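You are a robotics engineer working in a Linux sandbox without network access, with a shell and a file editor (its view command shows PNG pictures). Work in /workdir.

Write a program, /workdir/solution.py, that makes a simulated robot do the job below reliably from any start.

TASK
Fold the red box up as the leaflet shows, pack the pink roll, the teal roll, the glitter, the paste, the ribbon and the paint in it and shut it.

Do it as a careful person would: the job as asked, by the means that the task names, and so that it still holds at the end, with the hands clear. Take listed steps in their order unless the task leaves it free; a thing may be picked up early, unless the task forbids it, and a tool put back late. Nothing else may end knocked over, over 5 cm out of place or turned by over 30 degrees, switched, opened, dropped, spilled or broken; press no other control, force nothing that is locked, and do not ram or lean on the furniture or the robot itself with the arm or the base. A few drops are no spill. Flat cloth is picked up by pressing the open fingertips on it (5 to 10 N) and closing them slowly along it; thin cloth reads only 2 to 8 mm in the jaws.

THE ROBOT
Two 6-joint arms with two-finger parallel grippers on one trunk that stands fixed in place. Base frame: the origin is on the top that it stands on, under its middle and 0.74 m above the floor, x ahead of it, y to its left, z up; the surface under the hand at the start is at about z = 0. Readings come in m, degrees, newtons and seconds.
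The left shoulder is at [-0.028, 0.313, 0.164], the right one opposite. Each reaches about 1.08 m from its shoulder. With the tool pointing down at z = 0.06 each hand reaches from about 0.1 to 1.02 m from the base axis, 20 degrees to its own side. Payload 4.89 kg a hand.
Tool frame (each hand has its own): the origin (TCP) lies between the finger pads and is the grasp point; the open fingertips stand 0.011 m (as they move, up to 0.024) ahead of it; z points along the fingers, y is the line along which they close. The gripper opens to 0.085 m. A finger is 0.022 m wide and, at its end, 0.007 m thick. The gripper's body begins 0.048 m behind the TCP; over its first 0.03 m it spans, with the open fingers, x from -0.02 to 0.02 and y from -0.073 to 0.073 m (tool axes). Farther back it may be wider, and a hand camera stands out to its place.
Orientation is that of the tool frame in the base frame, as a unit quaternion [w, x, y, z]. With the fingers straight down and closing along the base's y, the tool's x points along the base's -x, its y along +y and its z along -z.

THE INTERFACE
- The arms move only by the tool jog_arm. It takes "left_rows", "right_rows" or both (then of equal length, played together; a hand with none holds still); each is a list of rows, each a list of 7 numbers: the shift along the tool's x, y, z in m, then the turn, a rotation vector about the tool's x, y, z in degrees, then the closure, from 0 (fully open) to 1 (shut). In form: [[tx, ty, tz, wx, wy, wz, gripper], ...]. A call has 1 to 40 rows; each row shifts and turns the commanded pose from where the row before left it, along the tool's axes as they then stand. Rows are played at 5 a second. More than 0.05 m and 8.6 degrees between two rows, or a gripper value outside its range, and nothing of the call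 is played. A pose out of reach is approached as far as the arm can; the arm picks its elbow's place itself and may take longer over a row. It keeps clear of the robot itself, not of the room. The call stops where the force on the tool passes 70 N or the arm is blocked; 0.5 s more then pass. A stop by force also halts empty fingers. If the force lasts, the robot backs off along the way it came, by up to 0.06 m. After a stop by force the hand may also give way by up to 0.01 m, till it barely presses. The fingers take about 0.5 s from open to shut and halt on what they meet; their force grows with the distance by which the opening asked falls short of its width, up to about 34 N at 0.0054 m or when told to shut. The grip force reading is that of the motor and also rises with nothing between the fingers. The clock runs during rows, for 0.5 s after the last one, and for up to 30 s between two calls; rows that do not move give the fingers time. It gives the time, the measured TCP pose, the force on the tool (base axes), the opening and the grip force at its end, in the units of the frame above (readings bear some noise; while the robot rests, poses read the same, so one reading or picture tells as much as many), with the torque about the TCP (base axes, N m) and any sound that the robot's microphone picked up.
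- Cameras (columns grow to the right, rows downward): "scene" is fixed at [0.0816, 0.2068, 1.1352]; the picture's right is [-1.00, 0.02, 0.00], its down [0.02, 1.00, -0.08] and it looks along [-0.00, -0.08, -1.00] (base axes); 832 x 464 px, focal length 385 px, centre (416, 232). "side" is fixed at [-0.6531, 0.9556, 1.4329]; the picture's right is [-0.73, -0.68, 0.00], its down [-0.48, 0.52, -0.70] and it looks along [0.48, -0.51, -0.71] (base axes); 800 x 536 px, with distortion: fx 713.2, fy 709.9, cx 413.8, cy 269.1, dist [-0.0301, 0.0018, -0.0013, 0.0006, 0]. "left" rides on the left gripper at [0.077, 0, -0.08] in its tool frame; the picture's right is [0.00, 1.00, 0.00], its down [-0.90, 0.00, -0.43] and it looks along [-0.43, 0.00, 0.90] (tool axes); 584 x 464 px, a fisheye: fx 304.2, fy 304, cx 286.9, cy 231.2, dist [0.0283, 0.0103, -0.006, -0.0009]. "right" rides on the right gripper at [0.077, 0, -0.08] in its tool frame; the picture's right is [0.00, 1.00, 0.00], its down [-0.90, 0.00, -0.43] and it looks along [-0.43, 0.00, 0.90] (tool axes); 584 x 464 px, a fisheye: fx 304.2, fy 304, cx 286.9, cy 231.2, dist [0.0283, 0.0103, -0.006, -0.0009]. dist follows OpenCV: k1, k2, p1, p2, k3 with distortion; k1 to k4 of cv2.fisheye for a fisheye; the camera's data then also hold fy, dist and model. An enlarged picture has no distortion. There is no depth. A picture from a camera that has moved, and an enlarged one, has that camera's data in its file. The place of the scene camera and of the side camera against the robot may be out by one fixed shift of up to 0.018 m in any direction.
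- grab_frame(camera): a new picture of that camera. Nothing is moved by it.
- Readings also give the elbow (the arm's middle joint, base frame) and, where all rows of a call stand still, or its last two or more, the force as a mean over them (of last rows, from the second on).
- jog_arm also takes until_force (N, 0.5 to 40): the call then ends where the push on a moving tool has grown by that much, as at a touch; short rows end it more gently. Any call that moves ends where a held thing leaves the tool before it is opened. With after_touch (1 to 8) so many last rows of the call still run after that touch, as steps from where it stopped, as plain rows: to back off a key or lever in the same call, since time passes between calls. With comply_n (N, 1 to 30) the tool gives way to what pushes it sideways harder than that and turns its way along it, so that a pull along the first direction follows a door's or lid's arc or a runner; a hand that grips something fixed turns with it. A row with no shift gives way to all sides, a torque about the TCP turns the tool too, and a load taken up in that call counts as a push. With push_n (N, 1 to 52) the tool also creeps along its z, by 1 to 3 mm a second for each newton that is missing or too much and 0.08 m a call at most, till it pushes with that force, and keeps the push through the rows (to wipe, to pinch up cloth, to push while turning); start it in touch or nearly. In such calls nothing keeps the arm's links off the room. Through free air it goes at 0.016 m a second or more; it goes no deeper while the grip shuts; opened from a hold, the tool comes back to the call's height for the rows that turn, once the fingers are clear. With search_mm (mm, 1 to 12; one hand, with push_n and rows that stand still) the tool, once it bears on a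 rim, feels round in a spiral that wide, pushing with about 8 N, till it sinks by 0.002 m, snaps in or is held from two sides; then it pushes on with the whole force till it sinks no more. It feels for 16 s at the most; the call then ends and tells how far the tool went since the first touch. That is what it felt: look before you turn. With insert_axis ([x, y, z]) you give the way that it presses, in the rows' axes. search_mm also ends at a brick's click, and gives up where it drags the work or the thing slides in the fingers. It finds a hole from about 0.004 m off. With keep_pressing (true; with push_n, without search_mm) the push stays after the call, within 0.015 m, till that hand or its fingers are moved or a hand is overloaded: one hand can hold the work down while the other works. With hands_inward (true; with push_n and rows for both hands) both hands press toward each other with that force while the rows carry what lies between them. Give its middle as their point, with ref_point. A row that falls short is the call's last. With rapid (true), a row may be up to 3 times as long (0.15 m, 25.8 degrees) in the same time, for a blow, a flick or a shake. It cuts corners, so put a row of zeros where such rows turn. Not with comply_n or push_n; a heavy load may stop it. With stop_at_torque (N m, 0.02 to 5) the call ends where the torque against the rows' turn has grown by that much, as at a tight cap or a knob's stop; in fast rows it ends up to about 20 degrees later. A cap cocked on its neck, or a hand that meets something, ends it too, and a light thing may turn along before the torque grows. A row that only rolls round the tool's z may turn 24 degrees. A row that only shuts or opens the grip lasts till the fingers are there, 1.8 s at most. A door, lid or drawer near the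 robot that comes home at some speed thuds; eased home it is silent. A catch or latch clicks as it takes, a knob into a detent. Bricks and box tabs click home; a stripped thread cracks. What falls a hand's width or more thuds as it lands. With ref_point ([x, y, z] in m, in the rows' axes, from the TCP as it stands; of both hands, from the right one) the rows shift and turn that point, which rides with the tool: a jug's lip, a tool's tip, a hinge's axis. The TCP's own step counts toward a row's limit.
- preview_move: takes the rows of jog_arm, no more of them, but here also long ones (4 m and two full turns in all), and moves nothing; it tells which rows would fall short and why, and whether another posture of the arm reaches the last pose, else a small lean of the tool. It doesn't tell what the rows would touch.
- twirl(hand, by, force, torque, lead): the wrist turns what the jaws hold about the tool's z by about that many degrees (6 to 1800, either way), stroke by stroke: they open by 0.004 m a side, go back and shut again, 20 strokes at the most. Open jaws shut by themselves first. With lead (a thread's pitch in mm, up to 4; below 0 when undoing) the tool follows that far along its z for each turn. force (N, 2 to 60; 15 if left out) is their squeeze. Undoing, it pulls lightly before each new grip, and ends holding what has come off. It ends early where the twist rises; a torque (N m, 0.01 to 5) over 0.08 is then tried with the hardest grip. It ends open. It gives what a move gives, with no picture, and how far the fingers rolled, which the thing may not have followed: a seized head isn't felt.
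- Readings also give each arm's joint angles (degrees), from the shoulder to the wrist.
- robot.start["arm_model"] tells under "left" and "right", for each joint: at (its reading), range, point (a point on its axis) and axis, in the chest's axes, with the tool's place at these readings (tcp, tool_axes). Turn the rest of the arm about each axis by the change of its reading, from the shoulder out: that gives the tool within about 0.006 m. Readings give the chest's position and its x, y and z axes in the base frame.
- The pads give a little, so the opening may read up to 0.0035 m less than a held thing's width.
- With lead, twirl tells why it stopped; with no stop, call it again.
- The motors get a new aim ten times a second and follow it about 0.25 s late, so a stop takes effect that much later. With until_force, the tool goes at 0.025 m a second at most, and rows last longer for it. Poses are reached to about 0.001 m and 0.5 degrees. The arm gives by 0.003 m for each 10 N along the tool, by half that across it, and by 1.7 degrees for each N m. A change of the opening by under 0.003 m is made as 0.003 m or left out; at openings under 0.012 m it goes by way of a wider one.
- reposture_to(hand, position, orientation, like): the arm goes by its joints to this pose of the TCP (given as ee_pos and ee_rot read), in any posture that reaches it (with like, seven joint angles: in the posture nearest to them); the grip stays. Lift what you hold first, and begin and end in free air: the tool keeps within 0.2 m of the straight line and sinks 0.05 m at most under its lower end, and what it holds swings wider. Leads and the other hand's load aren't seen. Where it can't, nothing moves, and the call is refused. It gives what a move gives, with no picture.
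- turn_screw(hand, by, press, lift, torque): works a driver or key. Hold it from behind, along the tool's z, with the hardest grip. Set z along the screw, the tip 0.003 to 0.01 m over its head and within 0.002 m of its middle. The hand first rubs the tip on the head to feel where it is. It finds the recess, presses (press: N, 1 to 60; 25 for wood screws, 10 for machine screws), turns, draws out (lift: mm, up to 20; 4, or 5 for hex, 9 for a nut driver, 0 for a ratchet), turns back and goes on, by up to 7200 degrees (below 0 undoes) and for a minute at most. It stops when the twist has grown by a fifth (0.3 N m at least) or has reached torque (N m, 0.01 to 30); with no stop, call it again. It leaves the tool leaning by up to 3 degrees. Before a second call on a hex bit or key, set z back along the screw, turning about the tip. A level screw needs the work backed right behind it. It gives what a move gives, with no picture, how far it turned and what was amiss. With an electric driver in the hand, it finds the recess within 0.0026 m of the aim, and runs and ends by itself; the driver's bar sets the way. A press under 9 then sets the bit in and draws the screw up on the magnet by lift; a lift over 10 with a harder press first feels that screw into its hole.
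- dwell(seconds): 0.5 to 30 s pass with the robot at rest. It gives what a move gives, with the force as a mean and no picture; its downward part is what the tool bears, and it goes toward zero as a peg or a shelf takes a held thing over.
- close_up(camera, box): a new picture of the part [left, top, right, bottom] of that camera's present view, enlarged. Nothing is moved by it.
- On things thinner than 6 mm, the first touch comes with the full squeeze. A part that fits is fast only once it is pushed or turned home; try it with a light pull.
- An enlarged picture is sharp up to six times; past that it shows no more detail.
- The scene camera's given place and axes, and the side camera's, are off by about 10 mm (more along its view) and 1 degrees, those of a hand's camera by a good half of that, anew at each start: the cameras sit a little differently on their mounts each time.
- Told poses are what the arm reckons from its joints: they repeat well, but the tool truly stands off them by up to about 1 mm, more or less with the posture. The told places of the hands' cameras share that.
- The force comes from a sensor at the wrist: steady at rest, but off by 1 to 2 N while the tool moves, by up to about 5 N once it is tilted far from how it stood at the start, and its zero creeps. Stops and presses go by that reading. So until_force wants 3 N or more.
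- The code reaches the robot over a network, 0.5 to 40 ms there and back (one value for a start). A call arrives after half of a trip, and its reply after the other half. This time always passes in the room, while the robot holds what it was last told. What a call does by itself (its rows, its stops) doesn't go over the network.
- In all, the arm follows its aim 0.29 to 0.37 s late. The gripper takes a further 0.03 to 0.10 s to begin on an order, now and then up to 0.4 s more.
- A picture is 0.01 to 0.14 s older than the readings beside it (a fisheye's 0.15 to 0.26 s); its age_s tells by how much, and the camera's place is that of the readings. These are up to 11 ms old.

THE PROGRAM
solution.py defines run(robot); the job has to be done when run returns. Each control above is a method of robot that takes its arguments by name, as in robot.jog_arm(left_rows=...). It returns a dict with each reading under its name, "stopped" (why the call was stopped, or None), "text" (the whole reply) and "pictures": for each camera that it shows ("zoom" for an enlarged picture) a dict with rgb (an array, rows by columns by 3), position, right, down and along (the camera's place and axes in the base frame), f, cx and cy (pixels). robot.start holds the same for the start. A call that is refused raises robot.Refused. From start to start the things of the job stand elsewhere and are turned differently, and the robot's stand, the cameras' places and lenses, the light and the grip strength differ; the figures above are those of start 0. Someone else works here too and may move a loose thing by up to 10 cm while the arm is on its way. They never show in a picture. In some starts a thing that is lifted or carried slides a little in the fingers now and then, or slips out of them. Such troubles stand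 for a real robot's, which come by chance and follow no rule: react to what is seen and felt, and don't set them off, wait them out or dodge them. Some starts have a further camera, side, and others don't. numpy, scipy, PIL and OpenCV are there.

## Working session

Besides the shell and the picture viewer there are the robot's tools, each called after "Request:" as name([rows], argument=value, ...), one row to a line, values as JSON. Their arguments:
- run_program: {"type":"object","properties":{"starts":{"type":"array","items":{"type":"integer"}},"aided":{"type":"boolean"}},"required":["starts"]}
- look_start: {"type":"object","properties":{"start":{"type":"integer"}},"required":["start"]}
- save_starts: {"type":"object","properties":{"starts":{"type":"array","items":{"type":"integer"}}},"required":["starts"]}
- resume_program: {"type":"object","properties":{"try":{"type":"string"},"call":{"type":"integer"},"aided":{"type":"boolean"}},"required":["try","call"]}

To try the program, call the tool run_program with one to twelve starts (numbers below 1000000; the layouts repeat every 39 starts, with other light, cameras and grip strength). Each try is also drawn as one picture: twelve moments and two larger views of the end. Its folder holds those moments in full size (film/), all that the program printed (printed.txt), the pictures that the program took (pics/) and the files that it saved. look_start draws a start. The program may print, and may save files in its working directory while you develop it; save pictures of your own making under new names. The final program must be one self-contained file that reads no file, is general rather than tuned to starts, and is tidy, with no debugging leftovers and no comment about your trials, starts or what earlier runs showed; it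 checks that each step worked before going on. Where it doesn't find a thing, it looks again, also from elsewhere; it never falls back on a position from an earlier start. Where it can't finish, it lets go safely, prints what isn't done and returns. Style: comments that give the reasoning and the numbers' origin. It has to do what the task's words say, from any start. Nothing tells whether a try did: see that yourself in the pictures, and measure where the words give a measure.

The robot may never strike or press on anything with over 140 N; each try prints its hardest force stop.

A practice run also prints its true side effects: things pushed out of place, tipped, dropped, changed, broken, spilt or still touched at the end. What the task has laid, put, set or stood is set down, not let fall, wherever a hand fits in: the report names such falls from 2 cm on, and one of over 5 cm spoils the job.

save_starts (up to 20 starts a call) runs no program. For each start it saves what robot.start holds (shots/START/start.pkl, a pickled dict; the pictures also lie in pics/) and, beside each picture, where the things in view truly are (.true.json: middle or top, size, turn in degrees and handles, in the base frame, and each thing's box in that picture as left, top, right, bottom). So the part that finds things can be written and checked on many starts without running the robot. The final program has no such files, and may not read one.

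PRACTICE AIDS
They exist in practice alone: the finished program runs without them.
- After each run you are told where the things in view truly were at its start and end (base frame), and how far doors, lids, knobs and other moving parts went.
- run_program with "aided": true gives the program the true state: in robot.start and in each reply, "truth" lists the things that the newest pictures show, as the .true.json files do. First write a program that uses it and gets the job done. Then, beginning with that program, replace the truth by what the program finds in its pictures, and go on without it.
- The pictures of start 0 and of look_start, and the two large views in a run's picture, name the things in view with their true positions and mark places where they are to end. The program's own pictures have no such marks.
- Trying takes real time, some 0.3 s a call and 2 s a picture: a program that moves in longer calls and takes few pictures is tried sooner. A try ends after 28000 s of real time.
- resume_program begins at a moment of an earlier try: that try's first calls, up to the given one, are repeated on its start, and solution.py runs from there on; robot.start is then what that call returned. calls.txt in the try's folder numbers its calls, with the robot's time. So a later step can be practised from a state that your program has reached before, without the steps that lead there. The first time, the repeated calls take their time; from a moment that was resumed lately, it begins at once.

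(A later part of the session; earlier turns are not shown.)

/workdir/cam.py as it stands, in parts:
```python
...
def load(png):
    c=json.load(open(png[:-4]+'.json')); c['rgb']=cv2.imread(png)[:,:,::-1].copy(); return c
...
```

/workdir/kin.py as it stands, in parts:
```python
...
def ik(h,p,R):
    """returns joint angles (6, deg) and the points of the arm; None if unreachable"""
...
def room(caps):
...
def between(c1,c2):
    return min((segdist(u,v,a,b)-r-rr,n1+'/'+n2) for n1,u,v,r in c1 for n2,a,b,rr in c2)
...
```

```bash
cd /workdir
cat > dev.py <<'EOF'
"""dev rig v2: everything in mm, keys in the box frame"""
import numpy as np, builtins, pickle
from scipy.spatial.transform import Rotation as Rot
import kin
np.set_printoptions(precision=1,suppress=True,linewidth=170)
_log=[None]
def print(*a,**k):
    if _log[0] is None: _log[0]=open('/workdir/log.txt','w')
    builtins.print(*a,**k,file=_log[0],flush=True)
DOWN=np.diag([-1.,1,-1]); Z=np.array([0,0,1.])
def fm(v): return '('+' '.join('%.1f'%x for x in v)+')'
def A(*a): return np.array(a,float)
def unit(v): v=np.asarray(v,float); return v/np.linalg.norm(v)
def sin(a): return np.sin(np.radians(a))
def cos(a): return np.cos(np.radians(a))
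def rot(ax,deg):
    ax={'x':(1,0,0),'y':(0,1,0),'z':(0,0,1)}.get(ax) if isinstance(ax,str) else ax
    return Rot.from_rotvec(unit(ax)*np.radians(deg)).as_matrix()
def O(cam,lean=0,to=0):
    """fingers down, hand camera toward azimuth cam, body leaning by lean toward azimuth to"""
    return rot((-sin(to),cos(to),0),lean)@rot('z',cam+180)@DOWN
def tipz(w): return 23.9-57.15+np.sqrt(57.15**2-(w/2-5)**2)
SHORT={'red box right side':'Rs','red box left side':'Ls','red box right back ear':'Rb','red box left back ear':'Lb','red box right front ear':'Rf','red box left front ear':'Lf','red box front wall':'F','red box wall top':'T','red box inner wall':'I','red box back wall':'B','red box lid':'Lid','red box lid flap':'Fl','red box right lid wing':'Rw','red box left lid wing':'Lw'}
OTHER={'left':'right','right':'left'}
class Near(Exception): pass
class Rig:
    def __init__(s,robot,start=1):
        s.robot=robot
        if 'left_ee_pos' not in robot.start or 'left_grip_width' not in robot.start: s.r=robot.dwell(seconds=0.5)
        else: s.r=robot.start
        s.cams=pickle.load(open(f'/workdir/shots/{start}/start.pkl','rb'))['pictures']
        s.cmd={}; s.w={}; s.truth={}; s.c=np.zeros(3); s.B=np.eye(3); s.n=0; s.limit=-5
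        for h in OTHER:
            s.sync(h); s.w[h]=float(np.clip(s.r[h+'_grip_width']*1000,0,85))
            if s.w[h]<2: s.w[h]=0.
        s.note(robot.start)
    def note(s,r):
        s.seen=set()
        for t in r.get('truth') or []: s.truth[t['name']]=t; s.seen.add(t['name'])
    def meas(s,h):
        q=s.r[h+'_ee_rot']; return np.array(s.r[h+'_ee_pos'])*1000,Rot.from_quat([q[1],q[2],q[3],q[0]]).as_matrix()
    def sync(s,h): s.cmd[h]=s.meas(h)
    def local(s,h,cmd=True):
        p,R=s.cmd[h] if cmd else s.meas(h); return s.B.T@(p-s.c),s.B.T@R
    def check(s,paths,n):
        worst=(1,'')
        for i in sorted(set(range(0,n,2))|{n-1}):
            ks={h:kin.ik(h,*(lambda k:(k[0]/1000,k[1]))(paths[h][i] if h in paths else s.cmd[h])) for h in s.cmd}
            if any(k is None for k in ks.values()): raise Near('no IK')
            for h in paths:
                d=kin.room(ks[h][1]); worst=min(worst,(d[0],h+' '+d[1]),((157-ks[h][0][2])/200+0.008,h+' elbow'))
            worst=min(worst,kin.between(ks['left'][1],ks['right'][1]))
        if worst[0]<0.008: print('  near %.0f %s'%(worst[0]*1000,worst[1]))
        if worst[0]*1000<s.limit: raise Near(worst[1])
    def play(s,paths,**kw):
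        n=max(len(v) for v in paths.values())
        paths={h:list(v)+[v[-1]]*(n-len(v)) for h,v in paths.items()}
        s.check(paths,n)
        for a in range(0,n,40):
            args={}
            for h,v in paths.items():
                p0,R0=s.cmd[h]; rows=[]
                for p,R,w in v[a:a+40]:
                    rows.append([*map(float,R0.T@(p-p0)/1000),*map(float,np.degrees(Rot.from_matrix(R0.T@R).as_rotvec())),float(1-w/85)])
                    p0,R0=p,R
                args[h+'_rows']=rows; s.cmd[h]=(p0,R0); s.w[h]=w
            s.r=s.robot.jog_arm(**args,**kw); s.n+=1
            ex=[l for l in s.r['text'].split('head pan')[-1].split('\n')[1:] if 'stops so far' not in l and not l.startswith('stopped in') and l.strip()]
            if ex: print('  NOTE',' / '.join(ex)[:200])
            if s.r['stopped'] or 'push_n' in kw:
                for h in (s.cmd if 'limit' in (s.r['stopped'] or '') else paths): s.sync(h)
                if s.r['stopped']:
                    print('  STOP',s.r['stopped'][:90]); return False
        return True
    def line(s,h,keys,step):
        """keys: (p,R,w,step) in the box frame; None keeps"""
        p0,R0=s.cmd[h]; w0=s.w[h]; out=[]
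        for k in keys:
            k=tuple(k)+(None,)*(4-len(k))
            p1=p0 if k[0] is None else s.c+s.B@np.asarray(k[0],float); R1=R0 if k[1] is None else s.B@k[1]; w1=w0 if k[2] is None else k[2]
            rv=Rot.from_matrix(R0.T@R1).as_rotvec()
            n=int(max(1,np.ceil(np.linalg.norm(p1-p0)/(k[3] or step)-1e-6),np.ceil(np.degrees(np.linalg.norm(rv))/8)))
            for i in range(1,n+1): out.append((p0+(p1-p0)*i/n,R0@Rot.from_rotvec(rv*i/n).as_matrix(),w1))
            p0,R0,w0=p1,R1,w1
        return out
    def go(s,h,*keys,step=30,**kw): return s.play({h:s.line(h,keys,step)},**kw)
    def go2(s,ks,step=30,**kw): return s.play({h:s.line(h,k,step) for h,k in ks.items()},**kw)
    def by(s,h,d,step=30,rest=0,**kw): return s.go(h,(s.local(h)[0]+d,),*[(None,)]*rest,step=step,**kw)
    def F(s,h): return s.B.T@np.array(s.r[h+'_wrist_force'])
    def P(s,h): return s.local(h,False)[0]
    def say(s,tag,hs=('left','right')):
        print(tag,'t=%.0f'%s.r['time'],' | '.join('%s p%s F%s w%.1f'%(h[0],fm(s.P(h)),fm(s.F(h)),s.r[h+'_grip_width']*1000) for h in hs))
    def look(s,cam='scene',at=None,size=250,tag=''):
        if at is None or cam in OTHER: x=s.robot.grab_frame(camera=cam)
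        else:
            c=s.cams[cam]; d=(s.c+s.B@np.asarray(at,float))/1000-c['position']; z=d@c['along']; u=c['cx']+c['f']*(d@c['right'])/z; v=c['cy']+c['f']*(d@c['down'])/z; w=c['f']*size/1000/z/2
            H,W=c['rgb'].shape[:2]; hh=w*H/W
            x=s.robot.close_up(camera=cam,box=[int(max(0,u-w)),int(max(0,v-hh)),int(min(W,u+w)),int(min(H,v+hh))])
        s.note(x); s.tell(tag); return x
    def ang(s,k): return next(t['now'] for n,t in s.truth.items() if SHORT.get(n)==k)
    def tell(s,tag=''):
        b=s.truth.get('red box')
        print('  T',tag,('box %s %s tilt %s'%(b['centre'],b['yaw']+90,b['tilt']) if 'red box' in s.seen else ''),' '.join('%s=%.0f'%(SHORT.get(n,n),t['now']) for n,t in s.truth.items() if n in s.seen and 'now' in t and abs(t['now'])>0.5))
    def frame(s,yaw_near=None):
        """box frame from the truth: all pivots of base hinges give a finer fit than the rounded yaw"""
        b=s.truth['red box']; s.c=A(*b['centre'][:2],0)*1000; s.B=rot('z',b['yaw']+90)
    def world(s): s.c=np.zeros(3); s.B=np.eye(3)
def tip(p,R,w,side=0):
    """TCP position that puts the fingertip (inner edge of the pad on tool side ±y) at p"""
    return np.asarray(p,float)-R@A(0,side*w/2,tipz(w))
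def press(g,h,force,d=-Z,k=3.0,tol=None,most=8):
    """push along d by force feedback"""
    f0=g.F(h) if h not in g.__dict__.setdefault('zero',{}) else g.zero[h]
    tol=tol or max(1,0.12*force); f=0
    for i in range(most):
        g.by(h,d*float(np.clip((force-f)/k,-3,7)),step=3,rest=2); f=-(g.F(h)-f0)@d
        if abs(f-force)<tol: break
    return f
EOF
cat > solution.py <<'EOF'
import sys; sys.path.insert(0,'/workdir')
from dev import *
def run(robot):
    g=Rig(robot); g.look('left'); g.frame()
    R=O(90,0); w=85
    g.go('left',(tip((20,0,80),R,w),R,w),(tip((20,0,5),R,w),None,None,15))
    f=press(g,'left',12); g.say('press')
    for step in(4,10,20):
        g.by('left',A(20,0,0),step=step); g.say('drag%d'%step,['left']); g.look('left')
    p,R=g.local('left')
    g.go('left',(None,rot('z',5)@R)); g.say('turn',['left']); g.look('left')
    g.by('left',A(0,0,-3),step=3); g.say('more',['left'])
    for step in(4,20):
        g.by('left',A(20,0,0),step=step); g.say('drag%d'%step,['left']); g.look('left')
    g.by('left',A(0,0,100))
    g.look('left')
EOF
```

```text
(no output)
```

Request:
resume_program(try="010_start1", call=23, aided=true)

```text
start 1: the program ran to its end; ended at 49 s after 19 calls; force stops 0; side effects: none; picture: runs/015_start1/film.png
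truly, at the start (base frame, m): red box middle [0.154, 0.068, 0.002], turned -105.0 degrees; roll middle [0.065, -0.15, 0.017], turned -89.0 degrees; red box inside top [0.156, 0.067, 0.003], turned -105.0 degrees; roll middle [0.066, -0.226, 0.017], turned -89.0 degrees; glitter middle [0.137, -0.149, 0.018], turned -89.0 degrees; paste middle [0.138, -0.225, 0.018], turned -89.0 degrees; ribbon middle [0.209, -0.148, 0.017], turned -89.0 degrees; paint middle [0.21, -0.224, 0.017], turned -89.0 degrees; red box lid flap middle [0.422, -0.003, 0.002], turned to 0.0 degrees (shut 90.0, open 0.0); red box lid middle [0.337, 0.019, 0.002], turned to 0.0 degrees (shut 90.0, open 0.0); red box right lid wing middle [0.314, -0.08, 0.002], turned to 0.0 degrees (shut 90.0, open 0.0); red box left lid wing middle [0.366, 0.116, 0.002], turned to 0.0 degrees (shut 90.0, open 0.0); red box back wall middle [0.248, 0.043, 0.002], turned to -0.0 degrees (shut 90.0, open 0.0); red box right back ear middle [0.219, -0.065, 0.002], turned to 0.0 degrees (shut 90.0, open 0.0); red box left back ear middle [0.277, 0.151, 0.002], turned to 0.0 degrees (shut 90.0, open 0.0); board of kit goods middle [0.137, -0.187, 0.004], turned -89.0 degrees
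truly, at the end (base frame, m): red box middle [0.292, 0.035, 0.002], turned -106.0 degrees; roll middle [0.065, -0.15, 0.017], turned -89.0 degrees; red box inside top [0.294, 0.035, 0.003], turned -106.0 degrees; roll middle [0.066, -0.226, 0.017], turned -89.0 degrees; glitter middle [0.137, -0.149, 0.018], turned -89.0 degrees; paste middle [0.138, -0.225, 0.018], turned -89.0 degrees; ribbon middle [0.209, -0.148, 0.017], turned -89.0 degrees; paint middle [0.21, -0.224, 0.017], turned -89.0 degrees; red box back wall middle [0.386, 0.009, 0.002], turned to -0.0 degrees (shut 90.0, open 0.0); red box left back ear middle [0.416, 0.117, 0.002], turned to 0.3 degrees (shut 90.0, open 0.0); red box right back ear middle [0.355, -0.099, 0.002], turned to 0.3 degrees (shut 90.0, open 0.0); red box left side middle [0.322, 0.143, 0.002], turned to 0.2 degrees (shut 90.0, open 0.0); red box right side middle [0.262, -0.073, 0.002], turned to 0.2 degrees (shut 90.0, open 0.0); red box lid middle [0.474, -0.016, 0.002], turned to 0.0 degrees (shut 90.0, open 0.0); red box front wall middle [0.198, 0.061, 0.002], turned to 0.2 degrees (shut 90.0, open 0.0); red box left lid wing middle [0.505, 0.08, 0.002], turned to 0.1 degrees (shut 90.0, open 0.0)
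truly, parts that move: red box lid flap turns from 90 (shut) to 0 (open) degrees: 0 at the start, 0 to 0 on the way, 0 at the end; red box lid turns from 90 (shut) to 0 (open) degrees: 0 at the start, 0 to 0 on the way, 0 at the end; red box right lid wing turns from 90 (shut) to 0 (open) degrees: 0 at the start, 0 to 0 on the way, 0 at the end; red box left lid wing turns from 90 (shut) to 0 (open) degrees: 0 at the start, 0 to 0.1 on the way, 0.1 at the end; red box back wall turns from 90 (shut) to 0 (open) degrees: -0 at the start, -0 to -0 on the way, -0 at the end; red box right back ear turns from 90 (shut) to 0 (open) degrees: 0 at the start, 0 to 0.3 on the way, 0.3 at the end; red box left back ear turns from 90 (shut) to 0 (open) degrees: 0 at the start, 0 to 0.3 on the way, 0.3 at the end; red box left side turns from 90 (shut) to 0 (open) degrees: 0.2 at the start, 0.2 to 0.2 on the way, 0.2 at the end
```

```bash
cd /workdir && cat log.txt
```

```text
  T  box [0.245, 0.049, 0.002] -16.0 tilt 0 
press t=40 l p(20.0 0.6 13.5) F(-1.9 2.2 12.1) w85.8 | r p(173.5 -378.3 330.1) F(-0.1 -0.2 0.0) w85.1
drag4 t=41 l p(38.5 0.3 12.7) F(-4.7 1.1 11.6) w86.4
  T  box [0.256, 0.045, 0.002] -16.0 tilt 0 
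  STOP stopped in row 2 (left hand): the held thing left the tool; the commanded pose is now the 
drag10 t=42 l p(49.0 0.6 14.1) F(1.1 0.0 4.7) w85.1
  T  box [0.264, 0.043, 0.002] -16.0 tilt 0 
drag20 t=43 l p(67.6 0.4 13.1) F(-1.2 0.5 3.0) w85.8
  T  box [0.269, 0.041, 0.002] -16.0 tilt 0 
turn t=44 l p(67.6 0.4 13.9) F(-0.1 -0.8 3.0) w85.1
  T  box [0.269, 0.042, 0.002] -16.0 tilt 0 
more t=45 l p(68.1 0.6 13.4) F(-1.1 1.4 10.1) w85.8
drag4 t=47 l p(87.3 0.5 12.4) F(-3.6 1.4 9.9) w86.7
  T  box [0.28, 0.039, 0.002] -16.0 tilt 0 
  near 2 left w1/leaf
drag20 t=48 l p(107.2 0.5 12.5) F(-3.9 -0.1 9.5) w86.7
  T  box [0.292, 0.035, 0.002] -16.0 tilt 0 
  STOP stopped in row 3 (left hand): the held thing left the tool; the commanded pose is now the 
  T  box [0.292, 0.035, 0.002] -16.0 tilt 0 
```

```bash
cd /workdir && cat > map.py <<'EOF'
import kin,sys
from dev import *
import builtins; print=builtins.print
def show(h,lean,to,z=20):
    print(h,'lean',lean,'to',to); ys=np.arange(200,-351,-50)
    for x in np.arange(600,199,-50):
        o=[]
        for y in ys:
            best=-99
            for cam in(0,90,180,270):
                k=kin.ik(h,A(x,y,z)/1000,O(cam,lean,to))
                if k: best=max(best,min(kin.room(k[1])[0]*1000,(157-k[0][2])*5+8))
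            o.append('%4d'%best)
        print(x,' '.join(o))
    print('   ',' '.join('%4d'%y for y in ys))
show('left',0,0); show('left',20,90); show('left',20,180); show('right',0,0)
EOF
python map.py; python - <<'EOF'
import sys; sys.path.insert(0,'/workdir')
import cam,cv2,numpy as np,glob
ims=[]
for s in (1,2,3,5,8,13):
    f=f'/workdir/shots/{s}/pics/000_side.png'
    if glob.glob(f): ims.append(cv2.resize(cv2.imread(f),(600,402)))
ims=ims[:4]
cv2.imwrite('/tmp/a.png',np.vstack([np.hstack(ims[:2]),np.hstack(ims[2:4])]))
EOF
```

```text
left lean 0 to 0
600  -43  -43  -43  -37  -11   23   51   69   74   62   50  -99
550  -43  -43  -43  -43  -21   24   55   78   89   86   83   72
500  -43  -43  -43  -43  -22   24   58   83   99  104  109   99
450  -43  -28  -43  -43  -22   25   59   87  107  107   97   89
400  -43    7   -5  -21  -20   28   72  101  100   87   76   67
350  -31   10   31   15    6   37   84  100   85   70   57   46
300   15   30   67   50   40   59   98   92   74   56   40   26
250   22   50   81   83   73   87  109   88   67   46   27    9
200    1   31   64   78   70   78   86   88   64   40   17   -4
     200  150  100   50    0  -50 -100 -150 -200 -250 -300 -350
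left lean 20 to 90
600  -43  -43  -43  -43  -43  -41  -10   19   45   58   58   49
550  -43  -43  -43  -43  -43  -43   -9   23   49   69   75   80
500  -43  -43  -43  -43  -43  -43  -10   24   54   76   89  104
450  -43  -43  -35  -43  -43  -43   -6   27   58   86  108  106
400  -43  -43  -23   -5  -23  -39   -3   45   78  105   97   85
350  -33  -20   10   32   12   -3    5   51   98   92   78   65
300    6   17   45   68   47   30   30   65   94   78   62   47
250  -22   -3   23   53   79   62   61   87   85   67   48   31
200  -45  -27    1   34   69   71   78   65   67   59   38   18
     200  150  100   50    0  -50 -100 -150 -200 -250 -300 -350
left lean 20 to 180
600  -43  -43  -43  -43  -23   10   42   66   82   91   90   89
550  -43  -43  -43  -43  -24   11   45   73   91   90   90   89
500  -43  -23  -39  -43  -19   27   60   90   90   89   85   76
450  -43    7    0  -15  -15   32   80   90   89   76   64   54
400  -40   10   36   21   14   44   90   89   73   58   45   33
350   -6   20   65   56   47   68   89   79   61   44   28   13
300   -4   28   62   89   81   84   83   74   54   34   14   -3
250  -24   11   48   85   77   60   56   67   52   29    6  -16
200  -37    0   38   42   31   26   16   28   54   29    3  -22
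     200  150  100   50    0  -50 -100 -150 -200 -250 -300 -350
right lean 0 to 0
600  -10   26   68   85   85   87   91   96  102   89   60   21
550  -43    7   56  101  104  108  109  109  105   88   60   22
500  -43    7   56  107  109  109  109  109  101   87   61   24
450  -43    7   56  107  109  109  109  109   97   84   61   26
400  -43    7   56  107  109  109  109  106   91   81   62   29
350  -31   10   60  109  109  109  109   97   75   55   38   27
300   15   30   74  109  109  109  102   73   47   24    7   -5
250   62   73   93  109  109  109   81   50   22   -1  -20  -32
200   64   88   86   78   70   78   64   31    1  -23  -39  -40
     200  150  100   50    0  -50 -100 -150 -200 -250 -300 -350
```

View /tmp/a.png

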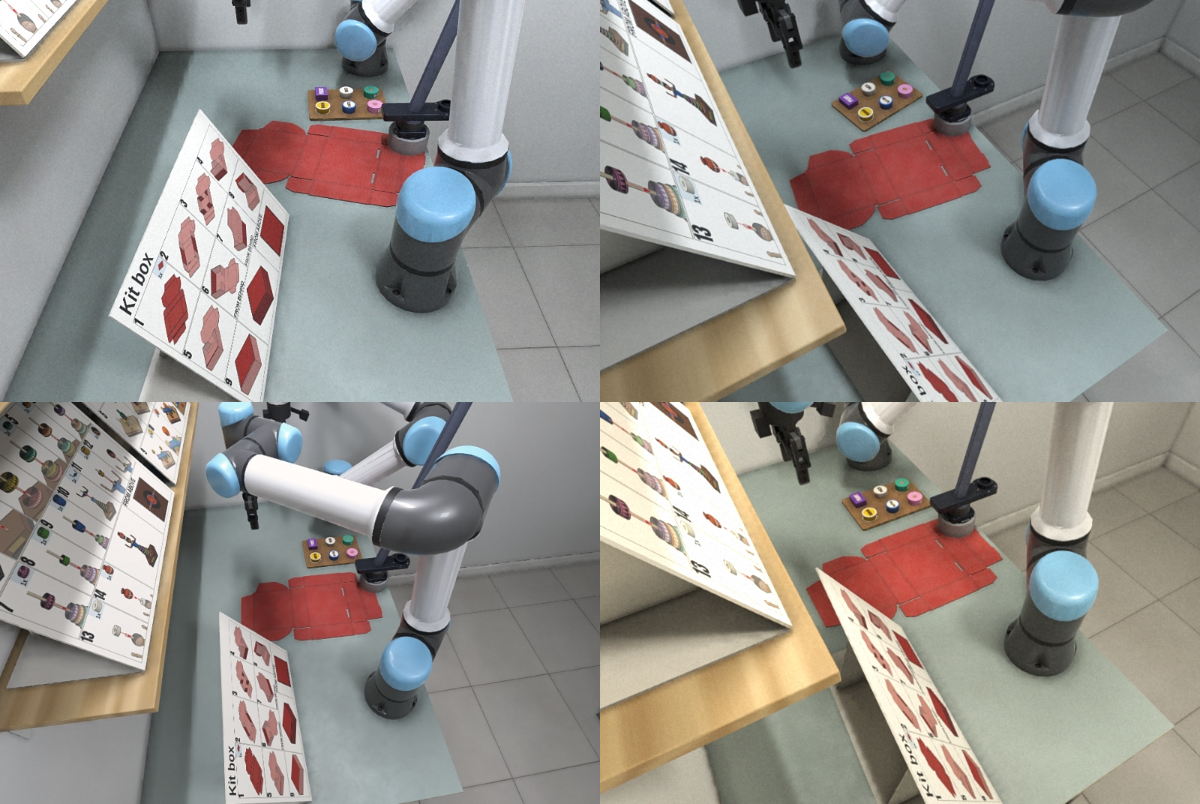

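```bash
cd /workdir && cat > wp.py <<'EOF'
import kin,itertools,builtins
from dev import *
print=builtins.print
HL=[((-45,v,24),O(c,l,t)) for v in(-20,20) for c,l,t in((180,20,180),(150,20,150),(90,20,150))]
HR=[((45,v,24),O(c,l,t)) for v in(-20,20) for c,l,t in((0,20,0),(-30,20,-30),(-90,20,-30))]
def side(u,s): return [[((u,s*110,12),O(c,4,90*s)),((u,s*38,50),O(c,4,90*s))] for c in(0,180)]
def ear(a,s): return [[((a*108,s*105,45),O(c,l,t)),((a*60,s*45,45),O(c,l,t))] for c in(0,90,180,270) for l,t in((0,0),)]
ops={'SR':('right',side(45,-1),[h for h in HL if h[0][1]>0]),'SL':('left',side(-45,1),[h for h in HR if h[0][1]<0]),
 'ELF':('left',ear(-1,1),HR),'ERF':('left',ear(-1,-1),HR),'ELB':('right',ear(1,1),HL),'ERB':('right',ear(1,-1),HL),
 'F':('left',[[((-150,0,12),O(c,4,180)),((-60,0,80),O(c))] for c in(90,270)],HR),
 'B':('right',[[((270,0,12),O(c,4,0)),((150,0,170),O(c))] for c in(90,270)],HL)}
def ev(h,c,B,p,R):
    k=kin.ik(h,(c+B@A(*p))/1000,B@R)
    if not k: return (-99,'ik'),None
    d=kin.room(k[1]); return min((d[0]*1000,h[0]+':'+d[1]),((157-k[0][2])*5+8,h[0]+':elbow')),k[1]
def score(x,y,yaw):
    B=rot('z',yaw); c=A(x,y,0); out={}
    for n,(h,vs,hs) in ops.items():
        H=[ev(OTHER[h],c,B,*k) for k in hs]; best=(-999,'')
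        for v in vs:
            E=[ev(h,c,B,*k) for k in v]; m=min(e[0] for e in E)
            for hh in H:
                if min(m,hh[0])<=best: continue
                b=min(kin.between(e[1],hh[1]) for e in E); best=max(best,min(m,hh[0],(b[0]*1000,b[1])))
        out[n]=best
    q=B.T@(A(265,-91,0)-c); o=[c+B@A(*p,0) for p in((-125,136),(125,136),(232,124),(-177,82),(-177,-82),(-125,-136))]
    return out,'board %.0f leaf %.0f post %.0f'%(-137-q[1],190-max(p[1] for p in o if p[0]>310),min(np.linalg.norm(p) for p in o)-50)
for P in [(280,60,-10),(290,50,-10),(290,60,-20),(300,60,-25),(280,70,-30),(290,45,0),(280,50,10)]:
    o,t=score(*P); print(P,t); print('    ',' '.join('%s %.0f %s;'%(n,*v) for n,v in o.items() if v[0]<35))
EOF
python wp.py
```

```text
(280, 60, -10) board 14 leaf 18 post 42
     SL 26 l:elbow; ELF 21 l:elbow; ERF 29 cam/body; ELB 12 r:w3/leaf;
(290, 50, -10) board 6 leaf 28 post 51
     ELF 30 l:elbow; ERF 29 cam/body; ELB 22 r:w3/leaf;
(290, 60, -20) board 13 leaf 45 post 55
     SL 22 l:kn/leaf; ELF 25 l:elbow; ERF 27 l:body/post; F 33 l:elbow;
(300, 60, -25) board 15 leaf 60 post 71
     SR 33 l:elbow; SL -1 l:kn/leaf; ELF 31 l:elbow; ERF 29 cam/body; F 26 l:elbow;
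(280, 70, -30) board 10 leaf 65 post 55
     SR 15 l:elbow; SL 5 l:kn/leaf; ELF 21 l:elbow; ERF 12 l:kn/post; ELB 35 l:elbow; ERB 35 l:elbow; F 7 l:elbow; B 35 l:elbow;
(290, 45, 0) board -1 leaf 9 post 69
     SL 32 l:elbow; ERF 26 kn/body; ELB 7 r:w3/leaf; F 6 l:kn/post;
(280, 50, 10) board -1 leaf -22 post 85
     SL 21 l:elbow; ERF 16 w3/w2; ELB -12 r:body/leaf; F -15 l:kn/post;
```

```bash
cd /workdir && cat > steps.py <<'EOF'
from dev import *
PIV={'Ls':(0,86.4),'Rs':(0,-86.4),'F':(-71.5,0),'B':(71.5,0)}
def find(g,cams=('left','right','scene')):
    for c in cams:
        g.look(c)
        if 'red box' in g.seen: break
    b=g.truth['red box']; a=[(0,0)]; w=[b['centre'][:2]]
    for n in g.seen:
        k=SHORT.get(n)
        if k in PIV: a.append(PIV[k]); w.append(g.truth[n]['pivot'][:2])
    a=np.array(a,float); w=np.array(w)*1000; da,dw=a-a.mean(0),w-w.mean(0); y0=np.radians(b['yaw']+90)
    k=60.**2; yaw=np.degrees(np.arctan2((da[:,0]*dw[:,1]-da[:,1]*dw[:,0]).sum()+k*np.sin(y0),(da*dw).sum()+k*np.cos(y0)))
    g.B=rot('z',yaw); g.c=A(*(w.mean(0)-g.B[:2,:2]@a.mean(0)),0); g.yaw=yaw
def home(g):
    c,B=g.c,g.B; g.world()
    g.go2({'left':[(A(250,110,170),O(180),0)],'right':[(A(410,-140,170),O(0),0)]}); g.c,g.B=c,B
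def drag(g,goal=(288,57,-15)):
    spots={'left':A(40,0,0),'right':A(220,0,0)}; Rs={'left':O(150),'right':O(-60)}
    g.go2({h:[(tip(spots[h]+A(0,0,70),Rs[h],0),Rs[h],0)] for h in spots})
    g.go2({h:[(tip(spots[h]+A(0,0,5),Rs[h],0),)] for h in spots},step=15)
    for h in spots: press(g,h,13)
    g.say('pressed')
    for i in range(5):
        find(g); dc=g.B.T@(A(goal[0],goal[1],0)-g.c); dy=goal[2]-g.yaw; print('err',dc,dy)
        if np.linalg.norm(dc)<4 and abs(dy)<2: break
        if i==0: dc=dc*0.5; dy*=0.3
        ks={}
        for h in spots:
            p,R=g.local(h); d=(dc+(rot('z',dy)-np.eye(3))@p)/0.8; ks[h]=(p,d)
        n=int(np.ceil(max(np.linalg.norm(d) for p,d in ks.values())/4))
        g.go2({h:[(p+d*(j+1)/n,) for j in range(n)] for h,(p,d) in ks.items()}); g.say('dragged')
    g.go2({h:[(g.local(h)[0]+A(0,0,8),None,None,4),(g.local(h)[0]+A(0,0,90),)] for h in spots})
def hold(g,h,at,R,force=22):
    g.go(h,(tip(A(*at,100),R,0),R,0)); g.go(h,(tip(A(*at,9),R,0),),step=20); f=press(g,h,force); g.say('hold',[h])
def unhold(g,h):
    p,R=g.local(h); g.go(h,(p+A(0,0,12),None,None,4),(p+A(0,0,100),))
def lift(g,h,out,hinge,reach,cam,w=62,push=10,upto=50,lean=4):
    """out: unit vector from the hinge to the edge. returns the function that places the pad"""
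    R=O(cam,lean,np.degrees(np.arctan2(out[1],out[0]))); sd=np.sign(R[:,1]@out)
    pad=lambda r,z: tip(hinge+out*r+Z*z,R,w,sd)
    g.go(h,(pad(reach+4,100),R,w)); g.go(h,(pad(reach+4,4),),step=20)
    f0=g.F(h); f=press(g,h,5,tol=2); z0=g.local(h)[0][2]-pad(0,0)[2]+f/3.0; print('  table',z0,f)
    g.go(h,(pad(reach+4,z0-0.5),),(pad(reach-0.5,z0-0.5),),(None,),(None,),step=1.5); r=reach-0.5
    for i in range(6):
        f=(g.F(h)-f0)@out; print('  edge %.1f'%r,fm(g.F(h)-f0))
        if f>push*0.8: break
        r-=np.clip((push-f)/4,0.5,1.5); g.go(h,(pad(r,z0-0.5),),(None,),(None,))
    return pad,r,z0-0.5
def side(g,s,peak=122):
    h='left' if s>0 else 'right'; o=OTHER[h]
    hold(g,o,(45*s,-20*s),O(0,20,0) if s>0 else O(150,20,150))
    out=A(0,s,0); pad,r,z0=lift(g,h,out,A(-45*s,86.4*s,0),51.1,180 if s>0 else 0)
    L=50
    g.go(h,*[(pad(r-L+L*cos(a),z0+L*sin(a)),) for a in np.r_[1,2,4:51:3]]); g.say('arc'); g.look(h)
    zf=33; end=1.5/sin(peak)+(zf-1.5)*cos(peak)/sin(peak)-1
    g.go(h,(pad(10,z0+36),),(pad(end,z0+zf),),(None,),step=4); g.say('over'); g.look(h)
    g.go(h,(pad(14,z0+zf),None,None,5),(pad(14,110),)); g.look(h)
    unhold(g,o)
def ear(g,a,s,peak=116,cam=None):
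    h='left' if a<0 else 'right'; R=O(cam if cam is not None else (90 if a<0 else -90))
    def peg(phi,z,gap=0,r=38):
        d=A(a*cos(phi),-s*sin(phi),0); n=A(a*sin(phi),s*cos(phi),0)
        return tip(A(68.3*a,86.4*s,z)+r*d+(11*abs(n@R[:,0])+13*abs(n@R[:,1])+1.5+gap)*n,R,0)
    g.go(h,(peg(0,110,8),R,0)); g.go(h,(peg(0,16,8),),step=20)
    g.go(h,*[(peg(p,16),) for p in np.linspace(0,peak,18)],(None,)); g.say('ear'); g.look(h)
    g.go(h,*[(peg(p,16),) for p in np.linspace(peak,66,6)],(peg(66,110),)); g.look(h)
EOF
cat > solution.py <<'EOF'
import sys; sys.path.insert(0,'/workdir')
from steps import *
def run(robot):
    g=Rig(robot); home(g); find(g); drag(g); find(g)
    side(g,-1); find(g); side(g,1); find(g)
EOF
```

```text
(no output)
```

Request:
run_program(starts=[1], aided=true)

```text
start 1: the program ran to its end; ended at 92 s after 60 calls; force stops 0; side effects: none; picture: runs/016_start1/film.png
truly, at the start (base frame, m): red box middle [0.154, 0.068, 0.002], turned -105.0 degrees; roll middle [0.065, -0.15, 0.017], turned -89.0 degrees; red box inside top [0.156, 0.067, 0.003], turned -105.0 degrees; roll middle [0.066, -0.226, 0.017], turned -89.0 degrees; glitter middle [0.137, -0.149, 0.018], turned -89.0 degrees; paste middle [0.138, -0.225, 0.018], turned -89.0 degrees; ribbon middle [0.209, -0.148, 0.017], turned -89.0 degrees; paint middle [0.21, -0.224, 0.017], turned -89.0 degrees; red box lid flap middle [0.422, -0.003, 0.002], turned to 0.0 degrees (shut 90.0, open 0.0); red box lid middle [0.337, 0.019, 0.002], turned to 0.0 degrees (shut 90.0, open 0.0); red box right lid wing middle [0.314, -0.08, 0.002], turned to 0.0 degrees (shut 90.0, open 0.0); red box left lid wing middle [0.366, 0.116, 0.002], turned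 to 0.0 degrees (shut 90.0, open 0.0); red box back wall middle [0.248, 0.043, 0.002], turned to -0.0 degrees (shut 90.0, open 0.0); red box right back ear middle [0.219, -0.065, 0.002], turned to 0.0 degrees (shut 90.0, open 0.0); red box left back ear middle [0.277, 0.151, 0.002], turned to 0.0 degrees (shut 90.0, open 0.0); board of kit goods middle [0.137, -0.187, 0.004], turned -89.0 degrees
truly, at the end (base frame, m): red box middle [0.289, 0.056, 0.002], turned -104.0 degrees; roll middle [0.065, -0.15, 0.017], turned -89.0 degrees; red box inside top [0.29, 0.056, 0.003], turned -104.0 degrees; roll middle [0.066, -0.226, 0.017], turned -89.0 degrees; glitter middle [0.137, -0.149, 0.018], turned -89.0 degrees; paste middle [0.138, -0.225, 0.018], turned -89.0 degrees; ribbon middle [0.209, -0.148, 0.017], turned -89.0 degrees; paint middle [0.21, -0.224, 0.017], turned -89.0 degrees; red box left side middle [0.312, 0.153, 0.023], turned to 58.6 degrees (shut 90.0, open 0.0); red box left front ear middle [0.218, 0.176, 0.023], turned to 0.0 degrees (shut 90.0, open 0.0); red box back wall middle [0.383, 0.033, 0.002], turned to 0.0 degrees (shut 90.0, open 0.0); red box right back ear middle [0.356, -0.076, 0.004], turned to 0.1 degrees (shut 90.0, open 0.0); red box front wall middle [0.194, 0.079, 0.002], turned to 0.1 degrees (shut 90.0, open 0.0); red box left back ear middle [0.406, 0.129, 0.023], turned to 0.2 degrees (shut 90.0, open 0.0); red box right side middle [0.262, -0.053, 0.004], turned to 5.2 degrees (shut 90.0, open 0.0); red box wall top middle [0.166, 0.086, 0.002], turned to 0.0 degrees (shut 90.0, open 0.0)
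truly, parts that move: red box lid flap turns from 90 (shut) to 0 (open) degrees: 0 at the start, 0 to 0.1 on the way, 0.1 at the end; red box lid turns from 90 (shut) to 0 (open) degrees: 0 at the start, -0.2 to 0 on the way, -0.2 at the end; red box right lid wing turns from 90 (shut) to 0 (open) degrees: 0 at the start, 0 to 0.1 on the way, 0.1 at the end; red box left lid wing turns from 90 (shut) to 0 (open) degrees: 0 at the start, 0 to 0.2 on the way, 0.2 at the end; red box back wall turns from 90 (shut) to 0 (open) degrees: -0 at the start, -0 to 0.2 on the way, 0 at the end; red box right back ear turns from 90 (shut) to 0 (open) degrees: 0 at the start, 0 to 0.1 on the way, 0.1 at the end; red box left back ear turns from 90 (shut) to 0 (open) degrees: 0 at the start, 0 to 0.2 on the way, 0.2 at the end; red box left side turns from 90 (shut) to 0 (open) degrees: -0 at the start, -0 to 116.1 on the way, 58.6 at the end
```

```bash
cd /workdir && cat log.txt
```

```text
  T  box [0.154, 0.068, 0.002] -15.0 tilt 0 
pressed t=16 l p(40.2 -0.3 26.5) F(-2.6 1.6 12.1) w0.0 | r p(219.9 0.6 27.2) F(-2.4 -3.1 13.4) w0.0
  T  box [0.154, 0.068, 0.002] -15.0 tilt 0 
err [131.7  24.4   0. ] 0.05380969066578878
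dragged t=21 l p(121.3 15.3 26.4) F(-6.6 0.1 15.0) w0.0 | r p(301.4 16.5 27.4) F(-5.2 -2.1 13.1) w0.0
  T  box [0.232, 0.057, 0.002] -14.0 tilt 0 
err [54.3 13.1  0. ] -1.465287633353288
dragged t=26 l p(112.1 19.5 26.4) F(-6.4 -1.0 16.7) w0.0 | r p(292.2 11.9 27.4) F(-6.0 -1.6 13.4) w0.0
  T  box [0.3, 0.054, 0.002] -14.0 tilt 0 
err [-12.3  -0.    0. ] -1.002896406656971
dragged t=27 l p(33.7 6.3 26.3) F(4.9 0.5 13.7) w0.0 | r p(213.9 -4.3 27.4) F(5.1 1.1 10.6) w0.0
  T  box [0.29, 0.057, 0.002] -15.0 tilt 0 
err [-2.3 -0.2  0. ] 0.08949971609234808
  T  box [0.288, 0.057, 0.002] -15.0 tilt 0 
hold t=35 l p(-51.9 24.7 28.6) F(-3.6 2.2 21.0) w0.0
  table 1.8999999999999935 3.1
  edge 50.6 (1.6 -3.4 0.3)
  edge 49.1 (2.4 -6.0 1.0)
  edge 48.1 (1.3 -8.6 1.5)
arc t=50 l p(-51.6 25.0 28.6) F(-2.5 3.0 20.7) w0.0 | r p(45.7 -85.2 58.6) F(-0.1 -1.0 -0.3) w62.4
  T  box [0.289, 0.058, 0.002] -15.0 tilt 0 Rs=5
over t=54 l p(-51.6 24.9 28.6) F(-2.6 2.9 20.5) w0.0 | r p(45.4 -34.9 54.7) F(0.1 -0.9 0.0) w62.4
  T  box [0.289, 0.058, 0.002] -15.0 tilt 0 Rs=5
  T  box [0.289, 0.058, 0.002] -15.0 tilt 0 Rs=5
  T  box [0.289, 0.058, 0.002] -15.0 tilt 0 Rs=5
hold t=64 r p(54.2 -16.8 28.8) F(-2.2 -4.5 20.9) w0.0
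  table 0.2999999999999894 4.1
  edge 50.6 (-0.7 1.2 2.8)
  edge 49.1 (0.7 1.8 2.2)
  edge 47.6 (-0.0 6.0 2.1)
  edge 46.6 (-0.1 6.4 0.2)
  edge 45.7 (-1.5 7.9 0.0)
  edge 45.2 (-3.4 8.9 0.1)
arc t=84 l p(-45.2 87.1 57.9) F(-2.6 6.7 1.8) w63.7 | r p(55.0 -17.3 29.0) F(2.4 -6.2 20.4) w0.0
  T  box [0.289, 0.056, 0.001] -14.0 tilt 0 Ls=47 Rs=5
over t=88 l p(-44.5 39.0 53.3) F(1.5 3.4 3.2) w62.7 | r p(55.2 -17.2 29.0) F(2.9 -6.1 20.4) w0.0
  T  box [0.289, 0.056, 0.001] -14.0 tilt 0 Ls=116 Rs=5
  T  box [0.289, 0.056, 0.001] -14.0 tilt 0 Ls=59 Rs=5
  T  box [0.289, 0.056, 0.002] -14.0 tilt 0 Ls=59 Rs=5
```

```bash
cd /workdir
tail -3 runs/016_start1/calls.txt; cat > solution.py <<'EOF'
import sys; sys.path.insert(0,'/workdir')
from steps import *
def run(robot):
    g=Rig(robot); find(g); h='left'; w=62
    hold(g,'right',(45,-20),O(0,20,0))
    R=O(180,4,90); pad=lambda r,z: tip(A(-45,86.4+r,z),R,w,1)
    g.go(h,(pad(40,110),R,w),(pad(40,30),))
    for peak,t in((90,0),(90,30),(116,0),(116,10),(116,30),(130,0),(130,10),(145,0),(145,10)):
        zf=33 if peak<125 else 26 if peak<140 else 21
        end=1.5/sin(peak)+(zf-1.5)*cos(peak)/sin(peak)-1
        g.go(h,(pad(10,30),None,None,10),(pad(end,zf),),(None,),step=5); g.say('over',[h])
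        if t: g.r=robot.dwell(seconds=t); g.say(' held',[h])
        g.look(h,tag='peak %d %d'%(peak,t))
        g.go(h,(pad(40,30),),step=8); g.look(h,tag='   rest')
    robot.dwell(seconds=20); g.look(h,tag='   later')
EOF
```

```text
58 90.2 s grab_frame
59 92.1 s jog_arm
60 92.1 s grab_frame
```

Request:
resume_program(try="016_start1", call=60, aided=true)

```text
start 1: the program ran to its end; ended at 254 s after 49 calls; force stops 0; side effects: kit box is still touched; picture: runs/017_start1/film.png
truly, at the start (base frame, m): red box middle [0.154, 0.068, 0.002], turned -105.0 degrees; roll middle [0.065, -0.15, 0.017], turned -89.0 degrees; red box inside top [0.156, 0.067, 0.003], turned -105.0 degrees; roll middle [0.066, -0.226, 0.017], turned -89.0 degrees; glitter middle [0.137, -0.149, 0.018], turned -89.0 degrees; paste middle [0.138, -0.225, 0.018], turned -89.0 degrees; ribbon middle [0.209, -0.148, 0.017], turned -89.0 degrees; paint middle [0.21, -0.224, 0.017], turned -89.0 degrees; red box lid flap middle [0.422, -0.003, 0.002], turned to 0.0 degrees (shut 90.0, open 0.0); red box lid middle [0.337, 0.019, 0.002], turned to 0.0 degrees (shut 90.0, open 0.0); red box right lid wing middle [0.314, -0.08, 0.002], turned to 0.0 degrees (shut 90.0, open 0.0); red box left lid wing middle [0.366, 0.116, 0.002], turned to 0.0 degrees (shut 90.0, open 0.0); red box back wall middle [0.248, 0.043, 0.002], turned to -0.0 degrees (shut 90.0, open 0.0); red box right back ear middle [0.219, -0.065, 0.002], turned to 0.0 degrees (shut 90.0, open 0.0); red box left back ear middle [0.277, 0.151, 0.002], turned to 0.0 degrees (shut 90.0, open 0.0); board of kit goods middle [0.137, -0.187, 0.004], turned -89.0 degrees
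truly, at the end (base frame, m): red box middle [0.289, 0.054, 0.001], turned -102.0 degrees; roll middle [0.065, -0.15, 0.017], turned -89.0 degrees; red box inside top [0.291, 0.054, 0.003], turned -102.0 degrees; roll middle [0.066, -0.226, 0.017], turned -89.0 degrees; glitter middle [0.137, -0.149, 0.018], turned -89.0 degrees; paste middle [0.138, -0.225, 0.018], turned -89.0 degrees; ribbon middle [0.209, -0.148, 0.017], turned -89.0 degrees; paint middle [0.21, -0.224, 0.017], turned -89.0 degrees; red box left side middle [0.308, 0.143, 0.027], turned to 80.4 degrees (shut 90.0, open 0.0); red box back wall middle [0.384, 0.033, 0.002], turned to 0.3 degrees (shut 90.0, open 0.0); red box left front ear middle [0.213, 0.164, 0.027], turned to -1.2 degrees (shut 90.0, open 0.0); red box right back ear middle [0.36, -0.076, 0.004], turned to 0.1 degrees (shut 90.0, open 0.0); red box right side middle [0.265, -0.056, 0.004], turned to 5.4 degrees (shut 90.0, open 0.0); red box left back ear middle [0.403, 0.123, 0.026], turned to -1.2 degrees (shut 90.0, open 0.0); red box front wall middle [0.194, 0.074, 0.002], turned to 0.2 degrees (shut 90.0, open 0.0); red box wall top middle [0.166, 0.08, 0.002], turned to -0.0 degrees (shut 90.0, open 0.0)
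truly, parts that move: red box lid flap turns from 90 (shut) to 0 (open) degrees: 0 at the start, 0 to 0.1 on the way, 0.1 at the end; red box lid turns from 90 (shut) to 0 (open) degrees: 0 at the start, -0.2 to 0 on the way, -0 at the end; red box right lid wing turns from 90 (shut) to 0 (open) degrees: 0 at the start, 0 to 0.1 on the way, 0.1 at the end; red box left lid wing turns from 90 (shut) to 0 (open) degrees: 0 at the start, 0 to 0.2 on the way, 0.2 at the end; red box back wall turns from 90 (shut) to 0 (open) degrees: -0 at the start, -0 to 0.3 on the way, 0.3 at the end; red box right back ear turns from 90 (shut) to 0 (open) degrees: 0 at the start, 0 to 0.1 on the way, 0.1 at the end; red box left back ear turns from 90 (shut) to 0 (open) degrees: 0 at the start, -3.4 to 0.2 on the way, -1.2 at the end; red box left side turns from 90 (shut) to 0 (open) degrees: -0 at the start, -0 to 136.4 on the way, 80.4 at the end
```

```bash
cd /workdir && cat log.txt
```

```text
  T  box [0.289, 0.056, 0.002] -14.0 tilt 0 Ls=59 Rs=5
hold t=98 r p(53.6 -19.1 28.8) F(-2.2 -4.5 21.0) w0.0
over t=101 l p(-44.8 57.6 53.1) F(-0.4 2.3 -0.8) w62.7
  T peak 90 0 box [0.289, 0.056, 0.002] -14.0 tilt 0 Ls=90 Rs=5
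  T    rest box [0.289, 0.056, 0.001] -14.0 tilt 0 Ls=59 Rs=5
over t=104 l p(-44.8 57.2 53.3) F(0.6 2.7 -1.5) w62.7
 held t=135 l p(-44.8 57.1 53.5) F(0.6 1.9 -0.7) w62.7
  T peak 90 30 box [0.289, 0.056, 0.002] -14.0 tilt 0 Ls=91 Rs=5
  T    rest box [0.289, 0.056, 0.001] -14.0 tilt 0 Ls=59 Rs=5
over t=139 l p(-44.9 42.4 54.2) F(1.2 4.2 0.0) w62.7
  T peak 116 0 box [0.289, 0.056, 0.002] -14.0 tilt 0 Ls=114 Rs=5
  T    rest box [0.289, 0.056, 0.001] -14.0 tilt 0 Ls=61 Rs=5
over t=144 l p(-44.8 41.7 54.2) F(-0.7 3.7 0.8) w62.7
 held t=154 l p(-44.7 41.7 54.2) F(-0.7 3.1 1.1) w62.7
  T peak 116 10 box [0.289, 0.056, 0.001] -13.0 tilt 0 Ls=115 Rs=5
  T    rest box [0.289, 0.056, 0.001] -13.0 tilt 0 Ls=67 Rs=5
over t=159 l p(-44.8 41.2 54.0) F(-0.6 3.7 0.5) w62.7
 held t=190 l p(-44.7 41.0 54.2) F(-0.7 3.3 0.7) w62.7
  T peak 116 30 box [0.29, 0.056, 0.002] -13.0 tilt 0 Ls=115 Rs=5
  T    rest box [0.29, 0.056, 0.001] -13.0 tilt 0 Ls=68 Rs=5
over t=194 l p(-44.6 36.5 47.2) F(1.7 3.9 1.1) w63.4
  T peak 130 0 box [0.29, 0.056, 0.002] -13.0 tilt 0 Ls=127 Rs=5
  T    rest box [0.29, 0.055, 0.001] -13.0 tilt 0 Ls=70 Rs=5
over t=199 l p(-44.5 36.3 47.2) F(1.2 4.1 1.3) w63.4
 held t=210 l p(-44.7 35.9 47.3) F(0.7 3.1 1.7) w62.7
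  T peak 130 10 box [0.289, 0.055, 0.001] -13.0 tilt 0 Ls=127 Rs=5
  T    rest box [0.289, 0.055, 0.001] -13.0 tilt 0 Ls=75 Rs=5
over t=215 l p(-44.9 30.4 42.7) F(-0.1 7.9 3.1) w63.7
  T peak 145 0 box [0.289, 0.054, 0.001] -12.0 tilt 0 Ls=136 Lf=-3 Lb=-3 Rs=5
  T    rest box [0.289, 0.054, 0.001] -12.0 tilt 0 Ls=77 Lf=-1 Lb=-1 Rs=5
over t=221 l p(-44.9 31.4 42.5) F(-1.4 7.4 2.1) w63.7
 held t=231 l p(-45.0 31.0 42.6) F(-1.5 5.6 2.4) w63.4
  T peak 145 10 box [0.289, 0.054, 0.001] -12.0 tilt 0 Ls=136 Lf=-3 Lb=-3 Rs=5
  T    rest box [0.289, 0.054, 0.001] -12.0 tilt 0 Ls=80 Lf=-1 Lb=-1 Rs=5
  T    later box [0.289, 0.054, 0.001] -12.0 tilt 0 Ls=80 Lf=-1 Lb=-1 Rs=5
```

```bash
cd /workdir
cat > at.sh <<'EOF'
#!/bin/sh
# at.sh run time -> calls near that time
awk -v t=$2 '$2>t-1.5 && $2<t+1.5' runs/$1_start*/calls.txt
EOF
chmod +x at.sh; ./at.sh 016 30
python - <<'EOF'
s=open('/workdir/steps.py').read()
s=s[:s.index('def lift(')]+'''def az(d): return np.degrees(np.arctan2(d[1],d[0]))
def lift(g,h,out,hinge,reach,push=10,inward=False):
    """closed peg, its narrow side against the edge. returns the function that places its pushing corner"""
    R=O(az(out)+180*inward,1.5,az(out)+180)
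    pad=lambda r,z: hinge+out*r+Z*z-R@A(11 if inward else -11,0,tipz(0))
    g.go(h,(pad(reach+3,100),R,0)); g.go(h,(pad(reach+3,4),),step=20)
    f0=g.F(h); g.go(h,(pad(reach+3,-2),),(None,),(None,),step=2); f=(g.F(h)-f0)[2]; zt=g.P(h)[2]-pad(0,0)[2]; print('  table %.1f force %.1f'%(zt,f))
    z0=zt-0.8; r=reach-push/6
    g.go(h,(pad(reach+3,z0),),(pad(r,z0),),(None,),(None,),step=1.5)
    for i in range(6):
        f=(g.F(h)-f0)@out; print('  edge %.1f'%r,fm(g.F(h)-f0),fm(g.P(h)-pad(0,0)))
        if f>push*0.85: break
        r-=np.clip((push-f)/5,0.4,1.5); g.go(h,(pad(r,z0),),(None,),(None,))
    return pad,r,z0,zt
def side(g,s,peak=140):
    h='left' if s>0 else 'right'; o=OTHER[h]
    hold(g,o,(45*s,-20*s),O(0,20,0) if s>0 else O(150,20,150))
    out=A(0,s,0); pad,r,z0,zt=lift(g,h,out,A(-35*s,86.4*s,0),51.1,12)
    L=50.5
    g.go(h,*[(pad(r-L+L*cos(a)+1.2*sin(a),z0+(L-1.5)*sin(a)),) for a in np.r_[3,7:56:6]]); g.say('arc'); g.look(h)
    face=lambda a,r: pad(r*cos(a)+1.5*sin(a),zt+1.5+r*sin(a)-1.5*cos(a))
    g.go(h,(pad(15,zt+37),),*[(face(a,38),) for a in np.linspace(90,peak,7)],(None,),step=5); g.say('over'); g.look(h)
    g.robot.dwell(seconds=12)
    g.go(h,*[(face(a,38),) for a in np.linspace(peak,90,4)],(pad(25,42),),(pad(25,110),),step=10); g.look(h)
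    unhold(g,o)
def ear(g,a,s,peak=135,lean=10,cam=None,wait=10):
    h='left' if a<0 else 'right'; S=rot('x',-s*lean); R0=O(cam if cam is not None else (90 if a<0 else -90)); R=S@R0
    def peg(phi,z,gap=0,r=36):
        d=A(a*cos(phi),-s*sin(phi),0); n=A(a*sin(phi),s*cos(phi),0)
        return tip(A(68.3*a,86.4*s,1.5)+S@(Z*z+r*d+(11*abs(n@R0[:,0])+13*abs(n@R0[:,1])+1.5+gap)*n),R,0)
    g.go(h,(peg(0,110,8),R,0)); g.go(h,(peg(0,20,8),),step=20); p0=0
    for pk in np.atleast_1d(peak):
        g.go(h,*[(peg(p,20),) for p in np.linspace(p0,pk,int((pk-p0)/8)+2)],(None,),(None,)); g.say('ear %d'%pk); g.look(h); g.robot.dwell(seconds=wait)
        p0=55; g.go(h,*[(peg(p,20),) for p in np.linspace(pk,p0,8)]); g.look(h)
    g.go(h,(peg(p0,110),))
'''
open('/workdir/steps.py','w').write(s)
EOF
cat > solution.py <<'EOF'
import sys; sys.path.insert(0,'/workdir')
from steps import *
def run(robot):
    g=Rig(robot); find(g)
    side(g,-1); find(g); side(g,1); find(g); g.say('MARK sides')
    hold(g,'right',(45,-20),O(0,20,0)); ear(g,-1,1,peak=(130,145,160))
EOF
```

```text
17 29.1 s jog_arm
18 29.1 s grab_frame
19 30.6 s jog_arm
```

```bash
cd /workdir && sed -n 17,22p runs/016_start1/calls.txt
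```

```text
17 29.1 s jog_arm
18 29.1 s grab_frame
19 30.6 s jog_arm
20 32.2 s jog_arm
21 33.9 s jog_arm
22 35.3 s jog_arm
```

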